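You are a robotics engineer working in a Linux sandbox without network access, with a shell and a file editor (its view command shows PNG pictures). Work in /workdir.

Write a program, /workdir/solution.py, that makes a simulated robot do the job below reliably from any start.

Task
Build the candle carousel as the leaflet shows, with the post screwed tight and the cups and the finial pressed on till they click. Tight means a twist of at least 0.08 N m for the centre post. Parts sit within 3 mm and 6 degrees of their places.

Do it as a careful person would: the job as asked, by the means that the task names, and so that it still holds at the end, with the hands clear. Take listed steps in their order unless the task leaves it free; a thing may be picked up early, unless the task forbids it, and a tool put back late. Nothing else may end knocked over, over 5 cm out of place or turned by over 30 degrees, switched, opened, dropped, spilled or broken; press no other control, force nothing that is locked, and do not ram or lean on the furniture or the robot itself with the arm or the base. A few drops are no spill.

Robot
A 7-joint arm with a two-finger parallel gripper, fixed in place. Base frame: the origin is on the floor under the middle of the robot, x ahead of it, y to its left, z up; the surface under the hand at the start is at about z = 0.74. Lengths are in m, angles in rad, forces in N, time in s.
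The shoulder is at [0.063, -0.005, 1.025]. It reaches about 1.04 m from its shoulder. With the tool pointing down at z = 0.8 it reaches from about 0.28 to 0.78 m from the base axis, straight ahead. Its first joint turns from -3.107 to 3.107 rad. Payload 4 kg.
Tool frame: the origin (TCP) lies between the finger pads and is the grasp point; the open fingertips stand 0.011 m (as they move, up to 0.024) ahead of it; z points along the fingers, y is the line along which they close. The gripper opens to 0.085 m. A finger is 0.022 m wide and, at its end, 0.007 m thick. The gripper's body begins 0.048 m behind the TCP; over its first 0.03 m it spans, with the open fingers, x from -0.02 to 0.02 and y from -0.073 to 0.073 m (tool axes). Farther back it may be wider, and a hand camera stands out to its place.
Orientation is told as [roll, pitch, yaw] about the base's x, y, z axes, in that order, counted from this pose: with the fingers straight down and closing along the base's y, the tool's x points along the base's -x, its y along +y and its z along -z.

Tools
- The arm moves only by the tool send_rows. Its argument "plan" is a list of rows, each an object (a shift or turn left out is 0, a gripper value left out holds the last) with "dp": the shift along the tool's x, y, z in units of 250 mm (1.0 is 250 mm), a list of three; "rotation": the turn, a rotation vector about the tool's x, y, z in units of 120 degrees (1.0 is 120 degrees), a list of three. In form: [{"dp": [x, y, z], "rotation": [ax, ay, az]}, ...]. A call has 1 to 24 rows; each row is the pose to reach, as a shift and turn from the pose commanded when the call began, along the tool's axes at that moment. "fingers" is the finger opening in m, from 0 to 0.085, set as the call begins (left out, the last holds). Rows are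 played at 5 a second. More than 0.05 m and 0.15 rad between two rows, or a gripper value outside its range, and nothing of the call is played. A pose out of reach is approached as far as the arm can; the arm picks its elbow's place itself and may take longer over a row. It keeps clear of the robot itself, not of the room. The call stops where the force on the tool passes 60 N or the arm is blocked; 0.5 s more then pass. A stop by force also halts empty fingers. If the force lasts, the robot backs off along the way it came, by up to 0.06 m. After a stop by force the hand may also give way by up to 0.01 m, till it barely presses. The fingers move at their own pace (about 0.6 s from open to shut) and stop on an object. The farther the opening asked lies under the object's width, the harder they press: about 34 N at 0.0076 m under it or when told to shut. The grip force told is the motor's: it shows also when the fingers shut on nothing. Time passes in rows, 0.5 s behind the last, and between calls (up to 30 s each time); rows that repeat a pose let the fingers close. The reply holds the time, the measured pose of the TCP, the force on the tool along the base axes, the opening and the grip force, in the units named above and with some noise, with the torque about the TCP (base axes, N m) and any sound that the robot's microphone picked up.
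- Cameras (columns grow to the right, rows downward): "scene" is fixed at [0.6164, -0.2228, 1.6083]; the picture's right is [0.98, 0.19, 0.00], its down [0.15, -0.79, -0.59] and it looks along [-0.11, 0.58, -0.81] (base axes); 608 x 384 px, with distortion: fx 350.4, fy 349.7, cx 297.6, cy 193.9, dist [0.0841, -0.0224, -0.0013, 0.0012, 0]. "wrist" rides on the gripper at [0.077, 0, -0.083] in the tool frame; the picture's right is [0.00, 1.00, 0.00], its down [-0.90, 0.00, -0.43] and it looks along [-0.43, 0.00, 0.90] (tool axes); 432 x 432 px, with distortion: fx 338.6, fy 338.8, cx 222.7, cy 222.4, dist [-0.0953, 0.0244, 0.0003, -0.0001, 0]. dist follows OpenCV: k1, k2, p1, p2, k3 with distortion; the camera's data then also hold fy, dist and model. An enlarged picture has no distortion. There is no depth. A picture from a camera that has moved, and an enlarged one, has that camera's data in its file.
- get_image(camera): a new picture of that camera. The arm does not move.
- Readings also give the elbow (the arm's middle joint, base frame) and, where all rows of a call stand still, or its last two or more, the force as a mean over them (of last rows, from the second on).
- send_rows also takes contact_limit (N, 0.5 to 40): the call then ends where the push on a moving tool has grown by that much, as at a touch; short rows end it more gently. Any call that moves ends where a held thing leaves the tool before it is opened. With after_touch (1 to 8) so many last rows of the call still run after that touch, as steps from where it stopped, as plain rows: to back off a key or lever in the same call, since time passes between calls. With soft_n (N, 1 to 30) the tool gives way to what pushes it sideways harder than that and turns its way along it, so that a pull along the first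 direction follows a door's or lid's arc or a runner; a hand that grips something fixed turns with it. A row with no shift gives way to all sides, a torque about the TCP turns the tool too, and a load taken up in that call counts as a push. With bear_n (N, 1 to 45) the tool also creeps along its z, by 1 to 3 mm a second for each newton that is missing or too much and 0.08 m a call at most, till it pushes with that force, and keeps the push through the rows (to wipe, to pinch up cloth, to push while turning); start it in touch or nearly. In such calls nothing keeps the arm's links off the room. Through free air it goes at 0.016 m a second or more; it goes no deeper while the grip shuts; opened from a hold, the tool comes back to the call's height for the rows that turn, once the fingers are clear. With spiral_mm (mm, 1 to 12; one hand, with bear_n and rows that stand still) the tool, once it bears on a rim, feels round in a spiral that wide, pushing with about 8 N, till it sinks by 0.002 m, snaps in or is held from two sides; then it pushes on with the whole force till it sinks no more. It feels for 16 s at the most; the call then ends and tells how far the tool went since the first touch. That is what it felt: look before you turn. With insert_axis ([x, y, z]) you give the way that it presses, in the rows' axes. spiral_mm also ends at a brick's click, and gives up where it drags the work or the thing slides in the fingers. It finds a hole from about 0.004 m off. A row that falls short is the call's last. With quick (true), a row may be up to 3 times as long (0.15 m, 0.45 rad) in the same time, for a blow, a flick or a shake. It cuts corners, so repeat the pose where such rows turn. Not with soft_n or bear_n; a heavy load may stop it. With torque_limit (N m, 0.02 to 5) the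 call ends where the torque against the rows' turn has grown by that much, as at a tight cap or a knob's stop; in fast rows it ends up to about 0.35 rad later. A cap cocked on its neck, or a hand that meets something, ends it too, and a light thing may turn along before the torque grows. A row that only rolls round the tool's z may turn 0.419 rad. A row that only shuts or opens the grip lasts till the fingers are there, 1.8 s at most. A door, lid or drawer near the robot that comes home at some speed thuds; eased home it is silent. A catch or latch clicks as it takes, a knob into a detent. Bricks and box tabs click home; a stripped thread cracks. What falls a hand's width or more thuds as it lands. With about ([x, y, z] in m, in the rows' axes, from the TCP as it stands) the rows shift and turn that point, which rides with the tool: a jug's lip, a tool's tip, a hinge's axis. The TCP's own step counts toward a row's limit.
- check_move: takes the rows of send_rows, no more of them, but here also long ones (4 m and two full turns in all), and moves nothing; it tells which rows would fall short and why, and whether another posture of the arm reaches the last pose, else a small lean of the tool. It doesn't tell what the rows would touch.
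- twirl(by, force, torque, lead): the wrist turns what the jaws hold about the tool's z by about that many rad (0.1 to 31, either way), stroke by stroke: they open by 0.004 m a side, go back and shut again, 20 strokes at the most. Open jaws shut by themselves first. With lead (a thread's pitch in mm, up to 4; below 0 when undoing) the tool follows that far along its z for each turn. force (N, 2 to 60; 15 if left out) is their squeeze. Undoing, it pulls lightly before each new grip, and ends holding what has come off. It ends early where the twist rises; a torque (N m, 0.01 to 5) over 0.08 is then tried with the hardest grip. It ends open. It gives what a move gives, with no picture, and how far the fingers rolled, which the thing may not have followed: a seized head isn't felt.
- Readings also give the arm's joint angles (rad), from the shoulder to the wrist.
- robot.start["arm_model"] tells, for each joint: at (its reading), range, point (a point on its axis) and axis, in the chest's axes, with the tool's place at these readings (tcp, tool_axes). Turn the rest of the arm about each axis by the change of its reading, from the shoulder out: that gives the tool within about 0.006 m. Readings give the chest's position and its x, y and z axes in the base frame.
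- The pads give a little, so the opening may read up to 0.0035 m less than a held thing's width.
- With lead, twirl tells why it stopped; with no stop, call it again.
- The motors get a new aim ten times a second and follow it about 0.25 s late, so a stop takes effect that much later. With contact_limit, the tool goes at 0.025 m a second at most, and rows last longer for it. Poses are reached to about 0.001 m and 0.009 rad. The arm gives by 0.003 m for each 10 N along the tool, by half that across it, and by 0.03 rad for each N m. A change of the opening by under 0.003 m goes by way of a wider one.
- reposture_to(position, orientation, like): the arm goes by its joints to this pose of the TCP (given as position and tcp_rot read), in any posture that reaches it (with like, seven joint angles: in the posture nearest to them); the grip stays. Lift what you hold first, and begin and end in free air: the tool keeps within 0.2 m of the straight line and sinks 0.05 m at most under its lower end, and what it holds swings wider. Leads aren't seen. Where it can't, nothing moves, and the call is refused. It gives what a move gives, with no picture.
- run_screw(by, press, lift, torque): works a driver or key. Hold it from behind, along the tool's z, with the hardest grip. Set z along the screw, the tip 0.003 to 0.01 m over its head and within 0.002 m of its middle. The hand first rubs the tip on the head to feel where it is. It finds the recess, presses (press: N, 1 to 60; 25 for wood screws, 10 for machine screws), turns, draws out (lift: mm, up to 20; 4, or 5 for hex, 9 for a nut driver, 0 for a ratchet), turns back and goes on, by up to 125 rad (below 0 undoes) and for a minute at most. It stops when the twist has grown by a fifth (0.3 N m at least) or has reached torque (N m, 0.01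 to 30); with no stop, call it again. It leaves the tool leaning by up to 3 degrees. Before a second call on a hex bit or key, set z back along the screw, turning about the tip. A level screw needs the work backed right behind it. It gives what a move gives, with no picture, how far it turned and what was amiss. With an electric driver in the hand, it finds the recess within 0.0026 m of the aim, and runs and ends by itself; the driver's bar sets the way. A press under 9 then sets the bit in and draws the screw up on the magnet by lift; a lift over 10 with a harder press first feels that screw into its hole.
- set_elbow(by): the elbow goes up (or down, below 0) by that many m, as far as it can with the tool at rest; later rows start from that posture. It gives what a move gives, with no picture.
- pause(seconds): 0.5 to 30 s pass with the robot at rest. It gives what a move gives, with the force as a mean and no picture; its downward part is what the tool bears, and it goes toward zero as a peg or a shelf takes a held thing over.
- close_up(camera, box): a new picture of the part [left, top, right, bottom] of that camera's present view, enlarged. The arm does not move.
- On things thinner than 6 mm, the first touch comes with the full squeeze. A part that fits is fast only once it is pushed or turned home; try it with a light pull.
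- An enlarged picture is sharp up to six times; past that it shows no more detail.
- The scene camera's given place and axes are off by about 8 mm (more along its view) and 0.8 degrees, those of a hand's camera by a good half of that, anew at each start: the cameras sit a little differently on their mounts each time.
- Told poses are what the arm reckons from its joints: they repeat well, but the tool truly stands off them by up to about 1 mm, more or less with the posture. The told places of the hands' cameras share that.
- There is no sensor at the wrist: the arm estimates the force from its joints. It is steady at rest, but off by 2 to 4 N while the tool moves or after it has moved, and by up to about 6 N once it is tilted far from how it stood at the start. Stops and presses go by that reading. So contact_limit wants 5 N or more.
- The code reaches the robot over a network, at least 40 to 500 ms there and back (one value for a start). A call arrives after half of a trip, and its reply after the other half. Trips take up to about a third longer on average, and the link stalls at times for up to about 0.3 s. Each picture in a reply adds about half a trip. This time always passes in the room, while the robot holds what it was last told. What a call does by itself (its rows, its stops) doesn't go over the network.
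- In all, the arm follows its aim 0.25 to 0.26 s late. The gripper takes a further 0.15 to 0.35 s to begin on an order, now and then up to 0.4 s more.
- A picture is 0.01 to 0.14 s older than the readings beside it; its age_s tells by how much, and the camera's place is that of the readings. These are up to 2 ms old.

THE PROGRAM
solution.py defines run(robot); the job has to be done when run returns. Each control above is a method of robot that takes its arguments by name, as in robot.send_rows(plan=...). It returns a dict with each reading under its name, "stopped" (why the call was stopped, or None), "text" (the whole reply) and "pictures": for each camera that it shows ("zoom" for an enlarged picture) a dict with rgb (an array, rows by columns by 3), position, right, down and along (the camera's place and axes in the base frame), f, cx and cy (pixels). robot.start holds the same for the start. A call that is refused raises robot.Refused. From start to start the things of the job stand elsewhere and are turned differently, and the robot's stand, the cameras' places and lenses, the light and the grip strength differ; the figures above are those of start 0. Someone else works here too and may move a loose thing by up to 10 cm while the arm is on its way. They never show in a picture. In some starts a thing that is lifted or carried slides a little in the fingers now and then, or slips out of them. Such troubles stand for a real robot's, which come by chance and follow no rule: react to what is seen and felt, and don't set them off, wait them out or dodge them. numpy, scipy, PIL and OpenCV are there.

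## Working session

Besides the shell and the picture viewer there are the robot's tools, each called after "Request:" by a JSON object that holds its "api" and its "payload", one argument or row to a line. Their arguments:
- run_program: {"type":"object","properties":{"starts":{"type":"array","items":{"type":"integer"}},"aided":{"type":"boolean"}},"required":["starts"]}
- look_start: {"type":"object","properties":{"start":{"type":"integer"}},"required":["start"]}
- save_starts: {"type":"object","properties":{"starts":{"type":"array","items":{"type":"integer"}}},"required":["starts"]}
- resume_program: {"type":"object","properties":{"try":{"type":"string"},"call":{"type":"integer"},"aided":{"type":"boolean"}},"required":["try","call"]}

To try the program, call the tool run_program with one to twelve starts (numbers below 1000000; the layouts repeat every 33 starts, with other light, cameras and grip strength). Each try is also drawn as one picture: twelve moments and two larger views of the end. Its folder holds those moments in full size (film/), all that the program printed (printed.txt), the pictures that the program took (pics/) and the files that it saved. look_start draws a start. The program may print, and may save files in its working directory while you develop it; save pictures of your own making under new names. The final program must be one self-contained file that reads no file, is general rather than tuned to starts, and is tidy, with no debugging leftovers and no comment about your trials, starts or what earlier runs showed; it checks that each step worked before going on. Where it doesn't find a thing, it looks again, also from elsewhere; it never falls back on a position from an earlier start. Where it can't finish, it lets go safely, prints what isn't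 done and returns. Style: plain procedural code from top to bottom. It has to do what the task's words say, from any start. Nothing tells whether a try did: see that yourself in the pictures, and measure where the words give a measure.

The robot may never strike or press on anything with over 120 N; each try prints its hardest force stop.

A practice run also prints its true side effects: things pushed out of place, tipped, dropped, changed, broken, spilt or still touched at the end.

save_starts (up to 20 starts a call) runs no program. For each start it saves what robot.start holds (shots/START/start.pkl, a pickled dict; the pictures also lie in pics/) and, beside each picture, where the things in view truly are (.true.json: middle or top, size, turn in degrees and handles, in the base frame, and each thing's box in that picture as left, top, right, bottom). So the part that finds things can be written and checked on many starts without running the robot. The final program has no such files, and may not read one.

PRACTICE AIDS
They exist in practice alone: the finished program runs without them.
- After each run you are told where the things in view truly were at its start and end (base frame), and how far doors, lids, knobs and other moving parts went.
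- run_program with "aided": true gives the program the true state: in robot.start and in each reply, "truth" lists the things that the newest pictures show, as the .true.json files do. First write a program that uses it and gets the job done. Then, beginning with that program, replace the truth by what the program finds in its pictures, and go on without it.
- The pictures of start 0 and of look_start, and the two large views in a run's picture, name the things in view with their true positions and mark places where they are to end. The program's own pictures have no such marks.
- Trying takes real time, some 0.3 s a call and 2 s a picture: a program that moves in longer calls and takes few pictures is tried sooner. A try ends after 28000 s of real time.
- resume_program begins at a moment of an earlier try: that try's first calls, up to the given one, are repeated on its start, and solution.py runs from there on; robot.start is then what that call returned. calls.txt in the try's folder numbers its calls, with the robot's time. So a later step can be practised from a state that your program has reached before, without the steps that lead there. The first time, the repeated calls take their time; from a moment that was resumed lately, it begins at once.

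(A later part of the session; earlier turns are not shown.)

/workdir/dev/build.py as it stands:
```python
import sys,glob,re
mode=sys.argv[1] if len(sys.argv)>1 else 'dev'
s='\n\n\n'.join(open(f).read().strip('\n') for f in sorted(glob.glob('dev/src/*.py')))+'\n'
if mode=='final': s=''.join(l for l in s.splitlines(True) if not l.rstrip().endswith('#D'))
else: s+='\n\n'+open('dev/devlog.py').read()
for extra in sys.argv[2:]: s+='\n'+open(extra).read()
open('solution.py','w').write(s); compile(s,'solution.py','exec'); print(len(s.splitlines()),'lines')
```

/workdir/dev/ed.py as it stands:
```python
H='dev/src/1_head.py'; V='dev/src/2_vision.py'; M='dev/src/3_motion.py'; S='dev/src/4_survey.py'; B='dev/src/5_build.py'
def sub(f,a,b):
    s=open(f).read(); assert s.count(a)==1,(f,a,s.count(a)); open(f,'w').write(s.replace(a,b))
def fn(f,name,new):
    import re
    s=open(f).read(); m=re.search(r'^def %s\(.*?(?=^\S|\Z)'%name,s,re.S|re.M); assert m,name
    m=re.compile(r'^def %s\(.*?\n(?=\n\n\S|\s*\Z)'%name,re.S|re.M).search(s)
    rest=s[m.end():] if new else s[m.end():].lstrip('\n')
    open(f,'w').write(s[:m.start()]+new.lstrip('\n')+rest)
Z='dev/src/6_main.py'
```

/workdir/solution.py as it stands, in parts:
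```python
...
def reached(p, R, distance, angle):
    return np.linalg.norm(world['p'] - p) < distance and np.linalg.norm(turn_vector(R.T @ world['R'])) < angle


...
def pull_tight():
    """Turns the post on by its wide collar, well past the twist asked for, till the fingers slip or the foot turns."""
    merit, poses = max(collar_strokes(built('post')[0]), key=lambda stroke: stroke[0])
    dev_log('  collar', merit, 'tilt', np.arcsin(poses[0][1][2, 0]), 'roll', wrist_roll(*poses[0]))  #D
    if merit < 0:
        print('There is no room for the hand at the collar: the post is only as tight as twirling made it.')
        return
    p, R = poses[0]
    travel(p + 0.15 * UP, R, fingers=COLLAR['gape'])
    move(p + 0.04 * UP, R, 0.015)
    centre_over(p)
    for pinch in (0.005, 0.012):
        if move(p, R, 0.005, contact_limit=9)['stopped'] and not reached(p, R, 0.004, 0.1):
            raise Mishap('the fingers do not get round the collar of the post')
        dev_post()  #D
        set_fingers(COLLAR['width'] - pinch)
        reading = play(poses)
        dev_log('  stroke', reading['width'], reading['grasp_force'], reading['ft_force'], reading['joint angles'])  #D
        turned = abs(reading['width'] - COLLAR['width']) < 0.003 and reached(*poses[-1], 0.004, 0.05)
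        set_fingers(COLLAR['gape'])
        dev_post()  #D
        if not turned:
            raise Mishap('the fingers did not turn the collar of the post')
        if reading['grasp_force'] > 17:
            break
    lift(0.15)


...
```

```bash
cd /workdir && cat > /tmp/e.py <<'EOF'
exec(open('dev/ed.py').read())
sub(B,"reached(*poses[-1], 0.004, 0.05)","reached(*poses[-1], 0.009, 0.1)")
EOF
python3 /tmp/e.py; python3 dev/build.py final; python3 dev/lint.py; grep -n -i -E "dbg|dev_|truth|open\(|start [0-9]|#D" solution.py; sed -n 108,445p solution.py
```

```text
2006 lines
unused top {'run'}
{'leaflet': 6, 'fast': 10, 'held': 27, 'p': 21, 'built': 13, 'robot': 7, 'tight': 2, 'aim': 14, 'skins': 3, 'empty spots': 4, 'first pictures': 2, 'reading': 10, 'reading error': 4, 'lens error': 5, 'loose': 9, 'cover': 3}

def slant_of(R):
    return np.arccos(np.clip(R[2, 2], -1, 1))


def angle_between(a, b):
    """The angle between two lines, given by their directions."""
    return np.arccos(min(abs(a @ b), 1))


def shortest_turn(a, b):
    """The least rotation that takes direction a to direction b."""
    axis = np.cross(a, b)
    return turn(unit(axis) * np.arctan2(np.linalg.norm(axis), a @ b))


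def hand_axes(heading, tilt):
    """Tool axes with the camera's side toward heading, and the fingers tilted toward that side."""
    return turn(UP * (heading + np.pi)) @ FINGERS_DOWN @ turn([0, tilt, 0])


def heading_of(R):
    return np.arctan2(R[1, 1], R[0, 1]) + np.pi / 2


def new_thing(kind, p, R=np.eye(3)):
    """A thing is 'sure' as long as there is no doubt about what it stands on and which way up."""
    return dict(kind=kind, p=np.array(p, float), R=np.array(R), sure=True)


def point_on(thing, height):
    return thing['p'] + thing['R'][:, 2] * height


def middle_of(thing):
    return point_on(thing, PARTS[thing['kind']]['height'] / 2)


def nudged(thing, by=np.zeros(3), twist=np.zeros(3), pivot=0.0):
    """The thing, shifted, and turned about the point of its axis at the pivot's height."""
    R = turn(twist) @ thing['R']
    return dict(thing, p=point_on(thing, pivot) + by - R[:, 2] * pivot, R=R)


def size_of(kind):
    """Radius of a ball round the part's middle that holds it."""
    return np.hypot(PARTS[kind]['radius'], PARTS[kind]['height'] / 2)


def solids(shape):
    """The turned solids of a shape, as (profile, offset)."""
    names = [(shape, np.zeros(3))]
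    if shape == 'foot':
        names += [('stud', np.zeros(3))] + [('peg', PEG_CIRCLE * level(k * THIRD)) for k in range(3)]
    if shape == 'fan':
        names += [('ring', RING_CIRCLE * level(k * THIRD)) for k in range(3)]
    return [(np.array(PROFILES[name]) / 1000, offset) for name, offset in names]


def plates(shape):
    return [BLADE @ turn(UP * (k + 0.5) * THIRD / 2).T for k in range(6)] if shape == 'fan' else []


def circle(radius, height, count):
    angles = np.arange(count) * 2 * np.pi / count
    return np.c_[radius * np.cos(angles), radius * np.sin(angles), np.full(count, height)]


def line(a, b, step):
    count = max(1, int(np.linalg.norm(b - a) / step))
    return a + (b - a) * (np.arange(count)[:, None] + 0.5) / count


def skin(kind):
    """Points on a part's surface, in its own frame."""
    if kind not in world['skins']:
        points = [line(a, b, 0.01) for plate in plates(kind) for a, b in zip(plate, plate[1:])] + plates(kind)
        for profile, offset in solids(kind):
            for a, b in zip(profile, profile[1:]):
                for radius, height in np.linspace(a, b, 1 + int(np.linalg.norm(b - a) / 0.012), endpoint=False):
                    points.append(circle(radius, height, 4 + int(radius * 500)) + offset)
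        world['skins'][kind] = np.vstack(points)
    return world['skins'][kind]


def surface(thing):
    return skin(thing['kind']) @ thing['R'].T + thing['p']


def floor_of(thing):
    return surface(thing)[:, 2].min()


def fallen(thing):
    return slant_of(thing['R']) > 0.6


def fingertip(opening):
    """How far the fingertips stand ahead of the TCP."""
    return 0.011 + 0.93 * (np.sqrt(0.05715 ** 2 - (opening / 2 - 0.005) ** 2) - 0.043)


def hand_boxes(opening):
    """The half of the hand on the tool's +y side, as boxes (low corner, high corner)."""
    half, tip = opening / 2, fingertip(opening)
    return np.array([
        [(-0.011, half, tip - 0.038), (0.011, half + 0.0075, tip)],
        [(-0.008, half, tip - 0.038), (0.008, half + 0.014, tip - 0.006)],
        [(-0.014, half, tip - 0.056), (0.014, half + 0.033, tip - 0.038)],
        [(-0.019, half / 2, -0.085), (0.019, 0.063 + half / 4, tip - 0.056)],
        [(-0.014, -0.042, -0.105), (0.014, 0.042, -0.048)],
        [(-0.054, -0.017, -0.122), (-0.030, 0.017, -0.084)],
        [(0.066, -0.014, -0.118), (0.100, 0.014, -0.082)],
        [(0.030, -0.006, -0.128), (0.070, 0.006, -0.104)],
        [(0.030, -0.047, -0.166), (0.079, 0.047, -0.140)]])


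def hand_corners(R, opening):
    """The corners of the hand's boxes about the TCP, indexed by box, side and corner."""
    return np.array([[[(x, side * y, z) for x in box[:, 0] for y in box[:, 1] for z in box[:, 2]]
                      for side in (1, -1)] for box in hand_boxes(opening)]) @ R.T


# ---------------------------------------------------------------- pictures

def corrected(view):
    """Sets a hand camera view's true place from its told place and the calibration."""
    p, R = view['told']
    view['p'], view['R'] = p + R @ world['lens error'][:3], R @ turn(world['lens error'][3:])
    return view


def make_view(picture):
    u, _, vt = np.linalg.svd(np.column_stack([picture['right'], picture['down'], picture['along']]))
    p, R = np.array(picture['position']), u @ vt
    rgb = picture['rgb'].astype(np.float32)
    return dict(told=(p, R), p=p, R=R, f=picture['f'], centre=np.array([picture['cx'], picture['cy']]),
                rgb=rgb, colours=colours(rgb))


def colours(rgb):
    """A mask for each material, by the ratios of red and blue to green."""
    smooth = cv2.GaussianBlur(rgb, (0, 0), 0.7) + 4
    red, blue = np.log(smooth[..., 0] / smooth[..., 1]), np.log(smooth[..., 2] / smooth[..., 1])
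    table = (blue - red > 0.16) & (blue > 0.05) & (red > -0.4)
    table_light = np.median(smooth[..., 1][table]) if table.sum() > 500 else 80
    grey = (np.abs(red - 0.03) < 0.11) & (blue > -0.22) & (blue < 0.08) & ~table
    return dict(table=table, grey=grey, blueness=cv2.GaussianBlur(blue - red, (0, 0), 1),
                pale=grey & (smooth[..., 1] > 1.1 * table_light),
                white=grey & (smooth[..., 1] > 1.35 * table_light),
                brass=(blue < -0.36) & (red < -0.75 * blue),
                orange=(blue < -0.3) & (red > 0.3) & (red > 0.1 - 0.26 * blue) & (red < 0.1 - blue),
                red=(red > 0.42) & (blue > -0.4 * red),
                teal=(red < -0.3) & (blue < -0.33 * red))


def project(view, points):
    local = (points - view['p']) @ view['R']
    return view['centre'] + view['f'] * local[..., :2] / np.maximum(local[..., 2:], 0.005)


def back_project(view, pixel, z):
    ray = view['R'] @ np.r_[(pixel - view['centre']) / view['f'], 1]
    return view['p'] + ray * (z - view['p'][2]) / min(ray[2], -0.05)


def pixel_size(view, point):
    return max((point - view['p']) @ view['R'][:, 2], 0.03) / view['f']


def paint(view, bodies):
    """Mask of convex bodies, each given by its corners."""
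    mask = np.zeros(view['rgb'].shape[:2], np.uint8)
    for corners in bodies:
        pixels = np.clip(project(view, corners), -3000, 3000)
        cv2.fillConvexPoly(mask, cv2.convexHull(np.round(pixels * 16).astype(np.int32)), 1, shift=4)
    return mask


def grow(mask, pixels):
    size = 2 * int(pixels) + 1
    return cv2.dilate(mask.astype(np.uint8), cv2.getStructuringElement(cv2.MORPH_ELLIPSE, (size, size))) > 0


def broad(mask, pixels):
    """A mask without its lines and specks."""
    return grow(~grow(~mask, pixels), pixels)


def tool_pose(view):
    """The tool's pose when a hand camera picture was taken."""
    p, R = view['told']
    return p - R @ LENS_AXES.T @ LENS, R @ LENS_AXES.T


def hand_view(picture, opening):
    view = corrected(make_view(picture))
    p, R = tool_pose(view)
    fingers = p + hand_corners(R, opening)[:3].reshape(-1, 8, 3)
    view.update(tool=(p, R), opening=opening, fingers=grow(paint(view, fingers), view['f'] / 80))
    return view


def look(point=None, radius=0.0):
    """A hand camera picture of the ball round a point, or of the camera's whole view."""
    box = [0, 0, 432, 432]
    p, R = world['p'], world['R']
    if point is not None:
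        lens = world['first pictures']['wrist']
        aim = corrected(dict(told=(p + R @ LENS, R @ LENS_AXES), f=lens['f'],
                             centre=np.array([lens['cx'], lens['cy']])))
        half = np.clip(radius / pixel_size(aim, point), 36, 216)
        u, v = np.clip(project(aim, point), half, 432 - half)
        box = [int(u - half), int(v - half), int(u + half), int(v + half)]
    picture = world['robot'].close_up(camera='wrist', box=box)['pictures']['zoom']
    view = hand_view(picture, world['reading']['width'])
    world['p'], world['R'] = view['tool']
    world['reading error'] += 0.2 * (world['reading']['position'] - world['p'] - world['reading error'])
    return view


def lookup(mask, pixels, outside=False):
    u, v = np.round(np.clip(pixels, -1, 5000)).astype(int).T
    inside = (u >= 0) & (v >= 0) & (u < mask.shape[1]) & (v < mask.shape[0])
    return np.where(inside, mask[v * inside, u * inside], outside).T


# ---------------------------------------------------------------- fitting outlines

def visible_shape(thing):
    """What shows of a thing: a tealight's tin mirrors the table, and the block hides a drop's stem."""
    if thing['kind'] == 'tealight' and abs(thing['R'][2, 2]) > 0.7:
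        return 'wax' if thing['R'][2, 2] > 0 else 'tin'
    if thing['kind'] == 'drop' and thing['p'][2] < TABLE + 0.015 and slant_of(thing['R']) < 0.3:
        return 'head'
    return thing['kind']


def turned_edges(profile, eye, step):
    """Points and tangents on the creases and the contour of a turned solid that face the eye."""
    sides = np.diff(profile, axis=0)
    normals = unit(sides[:, ::-1] * (1, -1))
    distance, toward = np.hypot(eye[0], eye[1]), np.arctan2(eye[1], eye[0])
    edges = []
    for i, (radius, height) in enumerate(profile):
        if radius > 0:
            points = circle(radius, height, int(np.clip(2 * np.pi * radius / step, 6, 140)))
            outward = unit(points * (1, 1, 0))
            sight = np.c_[((eye - points) * outward).sum(1), eye[2] - points[:, 2]]
            faces = normals[max(i - 1, 0):i + 1]
            facing = (sight @ faces.T > 0).sum(1)
            keep = facing >= 1 if faces[0] @ faces[-1] < 0.85 else facing == 1
            edges.append(np.c_[points, np.cross(UP, outward)][keep])
    for (radius, height), (widening, rise) in zip(profile, sides):
        offset = radius + widening / rise * (eye[2] - height) if rise > 0 else np.inf
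        if abs(offset) < distance:
            for side in (1, -1):
                outward = level(toward + side * np.arccos(offset / distance))
                start, along = radius * outward + height * UP, widening * outward + rise * UP
                points = line(start, start + along, step * np.linalg.norm(eye - start) / distance)
                edges.append(np.c_[points, np.tile(unit(along), (len(points), 1))])
    return np.vstack(edges)


def hidden_by(shape, points, eye):
    """Which points the shape hides from the eye, all in the shape's frame."""
    rays = unit(eye - points)
    hidden = np.zeros(len(points), bool)
    steps = np.r_[np.geomspace(0.0004, 0.02, 20), np.arange(0.023, 0.2, 0.004)]
    for profile, offset in solids(shape):
        along = (points - offset)[:, None] + rays[:, None] * steps[:, None]
        radius, height = np.hypot(along[..., 0], along[..., 1]), along[..., 2]
        inside = np.zeros(radius.shape, bool)
        for (r0, h0), (r1, h1) in zip(profile, profile[1:]):
            if h0 != h1:
                wall = r0 + (r1 - r0) * (height - h0) / (h1 - h0) - 1e-5 * np.sign(h1 - h0)
                inside ^= ((h0 > height) != (h1 > height)) & (radius < wall)
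        hidden |= inside.any(1)
    for plate in plates(shape):
        normal = unit(np.cross(plate[1] - plate[0], plate[3] - plate[0]))
        reach = (plate[0] - points) @ normal / (rays @ normal + 1e-12)
        hit = points + rays * reach[:, None]
        sides = [np.cross(b - a, hit - a) @ normal > 0 for a, b in zip(plate, np.roll(plate, -1, 0))]
        hidden |= (reach > 0.003) & np.all(sides, 0)
    return hidden


def hidden_by_hand(view, points):
    p, R = view['tool']
    local, eye = (points - p) @ R, (view['p'] - p) @ R
    hidden = np.zeros(len(points), bool)
    for box in hand_boxes(view['opening'])[:4] + [(-0.001, 0.0003, -0.001), (0.001, 0.001, 0.001)]:
        for side in (1, -1):
            cuts = (box[:, None] * (1, side, 1) - local) / (eye - local + 1e-12)
            hidden |= np.maximum(cuts.min(0).max(1), 0) < np.minimum(cuts.max(0).min(1), 1)
    return hidden


def visible_edges(thing, view, others):
    """Edge points and tangents of a thing that the view should show, in the thing's frame."""
    shape, p, R = visible_shape(thing), thing['p'], thing['R']
    eye, step = (view['p'] - p) @ R, 5 * pixel_size(view, middle_of(thing))
    edges = [turned_edges(profile, eye - offset, step) + np.r_[offset, 0, 0, 0] for profile, offset in solids(shape)]
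    for plate in plates(shape):
        for a, b in zip(plate, plate[1:]):
            points = line(a, b, 2 * step)
            edges.append(np.c_[points, np.tile(unit(b - a), (len(points), 1))])
    edges = np.vstack(edges)
    points = edges[:, :3] @ R.T + p
    pixels = project(view, points)
    keep = ((pixels > 4) & (pixels < np.array(view['rgb'].shape[1::-1]) - 5)).all(1)
    keep &= ~hidden_by(shape, edges[:, :3], eye) & ~hidden_by_hand(view, points)
    for other in others:
        keep &= ~hidden_by(other['kind'], (points - other['p']) @ other['R'], (view['p'] - other['p']) @ other['R'])
    return edges[keep, :3], edges[keep, 3:]


def nearest_edges(image, pixels, normals, reach):
    """Distance along each normal to the likeliest edge in the image, and a weight for it."""
    steps = np.arange(-reach - 2, reach + 2.1, 0.5)
    cuts = 0
    for aside in (-1.5, -0.5, 0.5, 1.5):
        at = (pixels + aside * normals[:, ::-1] * (1, -1))[:, None] + steps[:, None] * normals[:, None]
        cuts = cuts + cv2.remap(image, at.astype(np.float32), None, cv2.INTER_LINEAR, borderMode=cv2.BORDER_REPLICATE)
    slope = np.linalg.norm(np.atleast_3d(gaussian_filter1d(cuts / 2, 1.4, axis=1, order=1)), axis=2)
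    peak = (slope > np.roll(slope, 1, 1)) & (slope >= np.roll(slope, -1, 1)) & (np.abs(steps) <= reach)
    merit = peak * slope / (slope + 8) * np.exp(-(steps / reach) ** 2)
    rows, best = np.arange(len(pixels)), np.clip(merit.argmax(1), 1, len(steps) - 2)
    before, top, after = slope[rows, best - 1], slope[rows, best], slope[rows, best + 1]
    found = (merit[rows, best] > 0) & (top > 2.5)
    distance = steps[best] + 0.25 * (before - after) / np.minimum(before - 2 * top + after, -1e-6)
    return distance * found, found * top / (top + 6)


def refine(thing, views, freedom, axes=np.eye(3), pivot=0.0, reach=0.003, others=()):
    """Fits a thing's outline to the edges in the views.

    freedom: how far it may be off along and about the given axes, at the pivot's height on its axis.
```

```bash
cd /workdir; sed -n '494,586p;638,750p' solution.py
```

```text
# ---------------------------------------------------------------- finding things

def silhouette(thing, view, shape=None):
    """Mask of a thing's coloured body, without the post's steel needle and a lying tealight's mirroring bottom."""
    shape = shape or visible_shape(thing)
    bodies = plates(shape)
    for profile, offset in solids(shape):
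        profile = profile[profile[:, 1] < 0.12]
        bodies += [np.vstack([circle(*a, 20), circle(*b, 20)]) + offset for a, b in zip(profile, profile[1:])]
    mask = paint(view, [body @ thing['R'].T + thing['p'] for body in bodies])
    if shape == 'tealight' == visible_shape(thing) and (view['p'] - thing['p']) @ thing['R'][:, 2] < 0:
        mask[silhouette(thing, view, 'tin') > 0] = 0
    return mask


def best_overlap(thing, view, evidence, reach):
    """Slides a thing's silhouette over a colour mask: the best score and the shift in pixels."""
    if visible_shape(thing) == 'tin':
        evidence = evidence * ~view['colours']['red']
    size = pixel_size(view, middle_of(thing))
    rim = int(np.clip(0.006 / size, 2, 12))
    half = int(min(1.4 * size_of(thing['kind']) / size, 330)) + rim
    corner = np.round(project(view, middle_of(thing))) - half
    patch = dict(view, centre=view['centre'] - corner, rgb=np.empty((2 * half + 1, 2 * half + 1, 0)))
    inside = silhouette(thing, patch) > 0
    border = grow(inside, rim) & ~inside
    kernel = inside / max(inside.sum(), 1) - 0.7 * border / max(border.sum(), 1)
    reach = int(reach) + 1
    cutout = np.c_[np.eye(2), reach - corner]
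    window = cv2.warpAffine(evidence, cutout, (2 * (half + reach) + 1,) * 2, borderValue=0.4)
    _, score, _, at = cv2.minMaxLoc(cv2.matchTemplate(window, kernel.astype(np.float32), cv2.TM_CCORR))
    return score, np.array(at) - reach


def small_patches(mask, view):
    """The patches of a mask that are about as large as a tealight, each with the size of its pixels."""
    count, labels, stats, centres = cv2.connectedComponentsWithStats(mask.astype(np.uint8))
    for k in range(1, count):
        size = pixel_size(view, back_project(view, centres[k], TABLE))
        if 0.0001 < stats[k, 4] * size ** 2 < 0.0025:
            yield labels == k, size


def bare_tin(view):
    """Mask of what may be a fallen tealight's tin: grey amid bare table, or broad, pale and bluer than the foot."""
    foot, hues = built('foot')[0], view['colours']
    margin = min(0.003 / pixel_size(view, back_project(view, view['centre'], TABLE)), 20) + 1
    grey = hues['grey'] & ~view['fingers'] & ~grow(silhouette(foot, view), margin)
    bluer = hues['pale'] & ~view['fingers'] & (hues['blueness'] > foot['blueness'] + 0.022)
    tin = np.zeros(grey.shape, bool)
    for patch, size in small_patches(broad(grey, 1), view):
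        tin |= patch & (hues['table'][grow(patch, 0.008 / size + 1) & ~patch].mean() > 0.35)
    for patch, _ in small_patches(broad(bluer, 2 * margin), view):
        tin |= patch
    return tin


def colour_evidence(kind, view, known, upright=True):
    """1 where the view has the kind's colour, 0 where not, 0.4 where something else is in the way."""
    evidence = view['colours'][PARTS[kind]['colour']].astype(np.float32)
    if kind == 'tealight' and not upright:
        evidence[bare_tin(view)] = 1
    blocked = view['fingers'] | (kind == 'foot') & (view['colours']['brass'] | view['colours']['red'])
    evidence[blocked] = np.maximum(evidence[blocked], 0.4)
    if world['leaflet'] is not None:
        evidence[paint(view, [leaflet_face(2, 2)]) > 0] = 0
    for other in known:
        if other['kind'] != 'foot':
            covered = grow(silhouette(other, view, other['kind']), 0.002 / pixel_size(view, other['p']) + 1)
            alike = {PARTS[kind]['colour'], PARTS[other['kind']]['colour']} <= {'brass', 'orange'}
            evidence[covered] = 0.4 if alike or other['kind'] == kind else np.maximum(evidence[covered], 0.4)
    return evidence


def slide_onto(thing, view, evidence, reach):
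    """The thing, moved level to where its silhouette covers the evidence best."""
    for pixels in (reach, 5):
        score, offset = best_overlap(thing, view, evidence, pixels)
        middle = middle_of(thing)
        moved = back_project(view, project(view, middle) + offset, middle[2]) - middle
        thing = dict(thing, p=thing['p'] + moved, score=score)
        if score < 0.35:
            break
    return thing


def attitudes(kind, slants):
    """Axes of a part at the given slants, turned every way that makes a difference."""
    spins = np.arange(12) * THIRD / 12 if kind == 'fan' else [0]
    return [turn(slant * level(way)) @ turn(UP * spin) for slant in slants for spin in spins
            for way in np.linspace(0, 2 * np.pi, 1 + int((30 - len(spins)) * np.sin(slant)), endpoint=False)]



def merit_of(fit):
    return fit['score'] + fit['match']


def leaflet_face(across, up):
    """A grid of points on the leaflet's sloping face."""
    foot, facing = world['leaflet']
    return np.array([foot + a * level(facing + np.pi / 2) + s * (0.134 * level(facing) + 0.265 * UP)
                     for a in np.linspace(-0.225, 0.225, across) for s in np.linspace(0, 1, up)])


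def table_grid():
    x, y = np.meshgrid(np.arange(-0.4, 1.2, 0.01), np.arange(-1.1, 1.1, 0.01))
    return np.dstack([x, y, np.full_like(x, TABLE)])


def table_map(views, colour):
    """For each table cell: how many views show it, and how many show it in that colour."""
    grid = table_grid()
    seen = [lookup(~view['fingers'], project(view, grid)) for view in views]
    hits = [lookup(view['colours'][colour] & ~view['fingers'], project(view, grid)) for view in views]
    return np.sum(seen, 0), np.sum(hits, 0)


def find_leaflet(views):
    """The middle of the leaflet's lower edge and the way it slopes: white, with table on three sides."""
    seen, white = table_map(views, 'white')
    white = (white / np.maximum(seen, 1)).astype(np.float32)
    table = (table_map(views, 'table')[1] > 0).astype(np.float32)
    offsets = np.dstack(np.meshgrid(*[np.arange(-30, 31) * 0.01] * 2))
    grid = table_grid()
    best, leaflet = 2.3, None
    for facing in np.radians(np.arange(-120, 120, 2)):
        back, aside = offsets @ level(facing)[:2], np.abs(offsets @ level(facing + np.pi / 2)[:2])
        zones = [(white, (back > 0) & (back < 0.04) & (aside < 0.21)),
                 (table, (back < 0) & (back > -0.03) & (aside < 0.21)),
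                 (table, (back > 0) & (back < 0.04) & (aside > 0.22) & (aside < 0.27))]
        score = sum(cv2.filter2D(mask, -1, zone.astype(np.float32) / zone.sum()) for mask, zone in zones)
        if score.max() > best:
            best, leaflet = score.max(), (grid.reshape(-1, 3)[score.argmax()], facing)
    return leaflet


def over_foot(thing):
    reach = PARTS['foot']['radius'] + min(PARTS[thing['kind']]['radius'], 0.018)
    return any(apart(thing['p'], foot['p']) < reach for foot in built('foot'))


def find_more(views, least):
    """Adds the missing parts that the views show to the loose ones: as supplied, or else if they fit well enough."""
    for kind in missing():
        known = all_but(None)
        taken = [other['p'] for other in known if other['kind'] == kind] + world['empty spots']
        fits = []
        for upright in (True, False) if world['built'] else (True,):
            poses = standing_poses(kind) if upright else fallen_poses(kind)
            fits += [dict(fit, sure=upright and not over_foot(fit))
                     for view in views for fit in find(kind, view, known, poses, upright)
                     if all(apart(fit['p'], spot) > 0.02 for spot in taken)]
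            if fits and max(map(merit_of, fits)) > 1.4:
                break
        world['loose'] += sorted((fit for fit in fits if fit['sure'] or merit_of(fit) > least), key=merit_of)[-1:]


def crossing(views, pixels, near):
    """Where the lines of sight through one pixel of each view meet."""
    rays = [unit(back_project(view, pixel, TABLE) - view['p']) for view, pixel in zip(views, pixels)]
    across = [np.eye(3) - np.outer(ray, ray) for ray in rays] + [0.002 * np.eye(3)]
    return np.linalg.solve(sum(across), sum(a @ p for a, p in zip(across, [view['p'] for view in views] + [near])))


def patch_near(evidence, pixel, span):
    """The middle of the colour patch that is both large and near a pixel; None if there is none."""
    count, _, stats, centres = cv2.connectedComponentsWithStats(grow(evidence > 0.5, 3).astype(np.uint8))
    weights = stats[1:, 4] / span ** 2 * np.exp(-(np.linalg.norm(centres[1:] - pixel, axis=1) / (2 * span)) ** 2)
    return centres[1 + weights.argmax()] if count > 1 and weights.max() > 0.04 else None


def locate(thing, views):
    """A part's whole pose, whichever way it lies, from several views of the place where it is thought to be."""
    kind, known, middle = thing['kind'], all_but(thing), middle_of(thing)
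    sights = []
    for view in views:
        evidence = colour_evidence(kind, view, known, False)
        pixel = patch_near(evidence, project(view, middle), size_of(kind) / pixel_size(view, middle))
        sights += [] if pixel is None else [(view, evidence, pixel)]
    if not sights:
        return dict(thing, match=0.0, score=0.0)
    views, evidences, pixels = zip(*sights)
    middle = crossing(views, pixels, middle)

    def overlaid(guess, reach):
        scores, shifts = zip(*(best_overlap(guess, view, evidence, reach / pixel_size(view, middle))
                               for view, evidence in zip(views, evidences)))
        at = middle_of(guess)
        moved = crossing(views, [project(view, at) + by for view, by in zip(views, shifts)], at) - at
        return dict(nudged(guess, moved * (reach > 0)), score=np.mean(scores))

    guesses = [overlaid(new_thing(kind, (middle[0], middle[1], TABLE + PARTS[kind]['stock'])), 0.005)]
    for slant in np.arange(0, 0.8, 0.25) if kind == 'fan' else np.linspace(0, np.pi, 13):
        turned = [overlaid(new_thing(kind, middle - R[:, 2] * PARTS[kind]['height'] / 2, R), size_of(kind) / 2)
                  for R in attitudes(kind, [slant])]
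        guesses += sorted(turned, key=lambda guess: -guess['score'])[:3]
    fits = [refine(guess, views, [0.01, 0.01, 0.01, 0.2, 0.2, 0.2], reach=max(0.003, size_of(kind) / 10), others=known)
            for guess in guesses if guess['score'] > max(other['score'] for other in guesses) - 0.3]
    return max((overlaid(fit, 0) for fit in fits), key=merit_of)


# ---------------------------------------------------------------- moving

class Mishap(Exception):
    """A step went wrong and has to be tried anew."""
```

```bash
cd /workdir; rm -rf dev/src_v27; cp -r dev/src dev/src_v27; cp solution.py dev/final_v27.py; md5sum solution.py
```

```text
2a67f54171712e59ca2b5fe15a7c4150  solution.py
```

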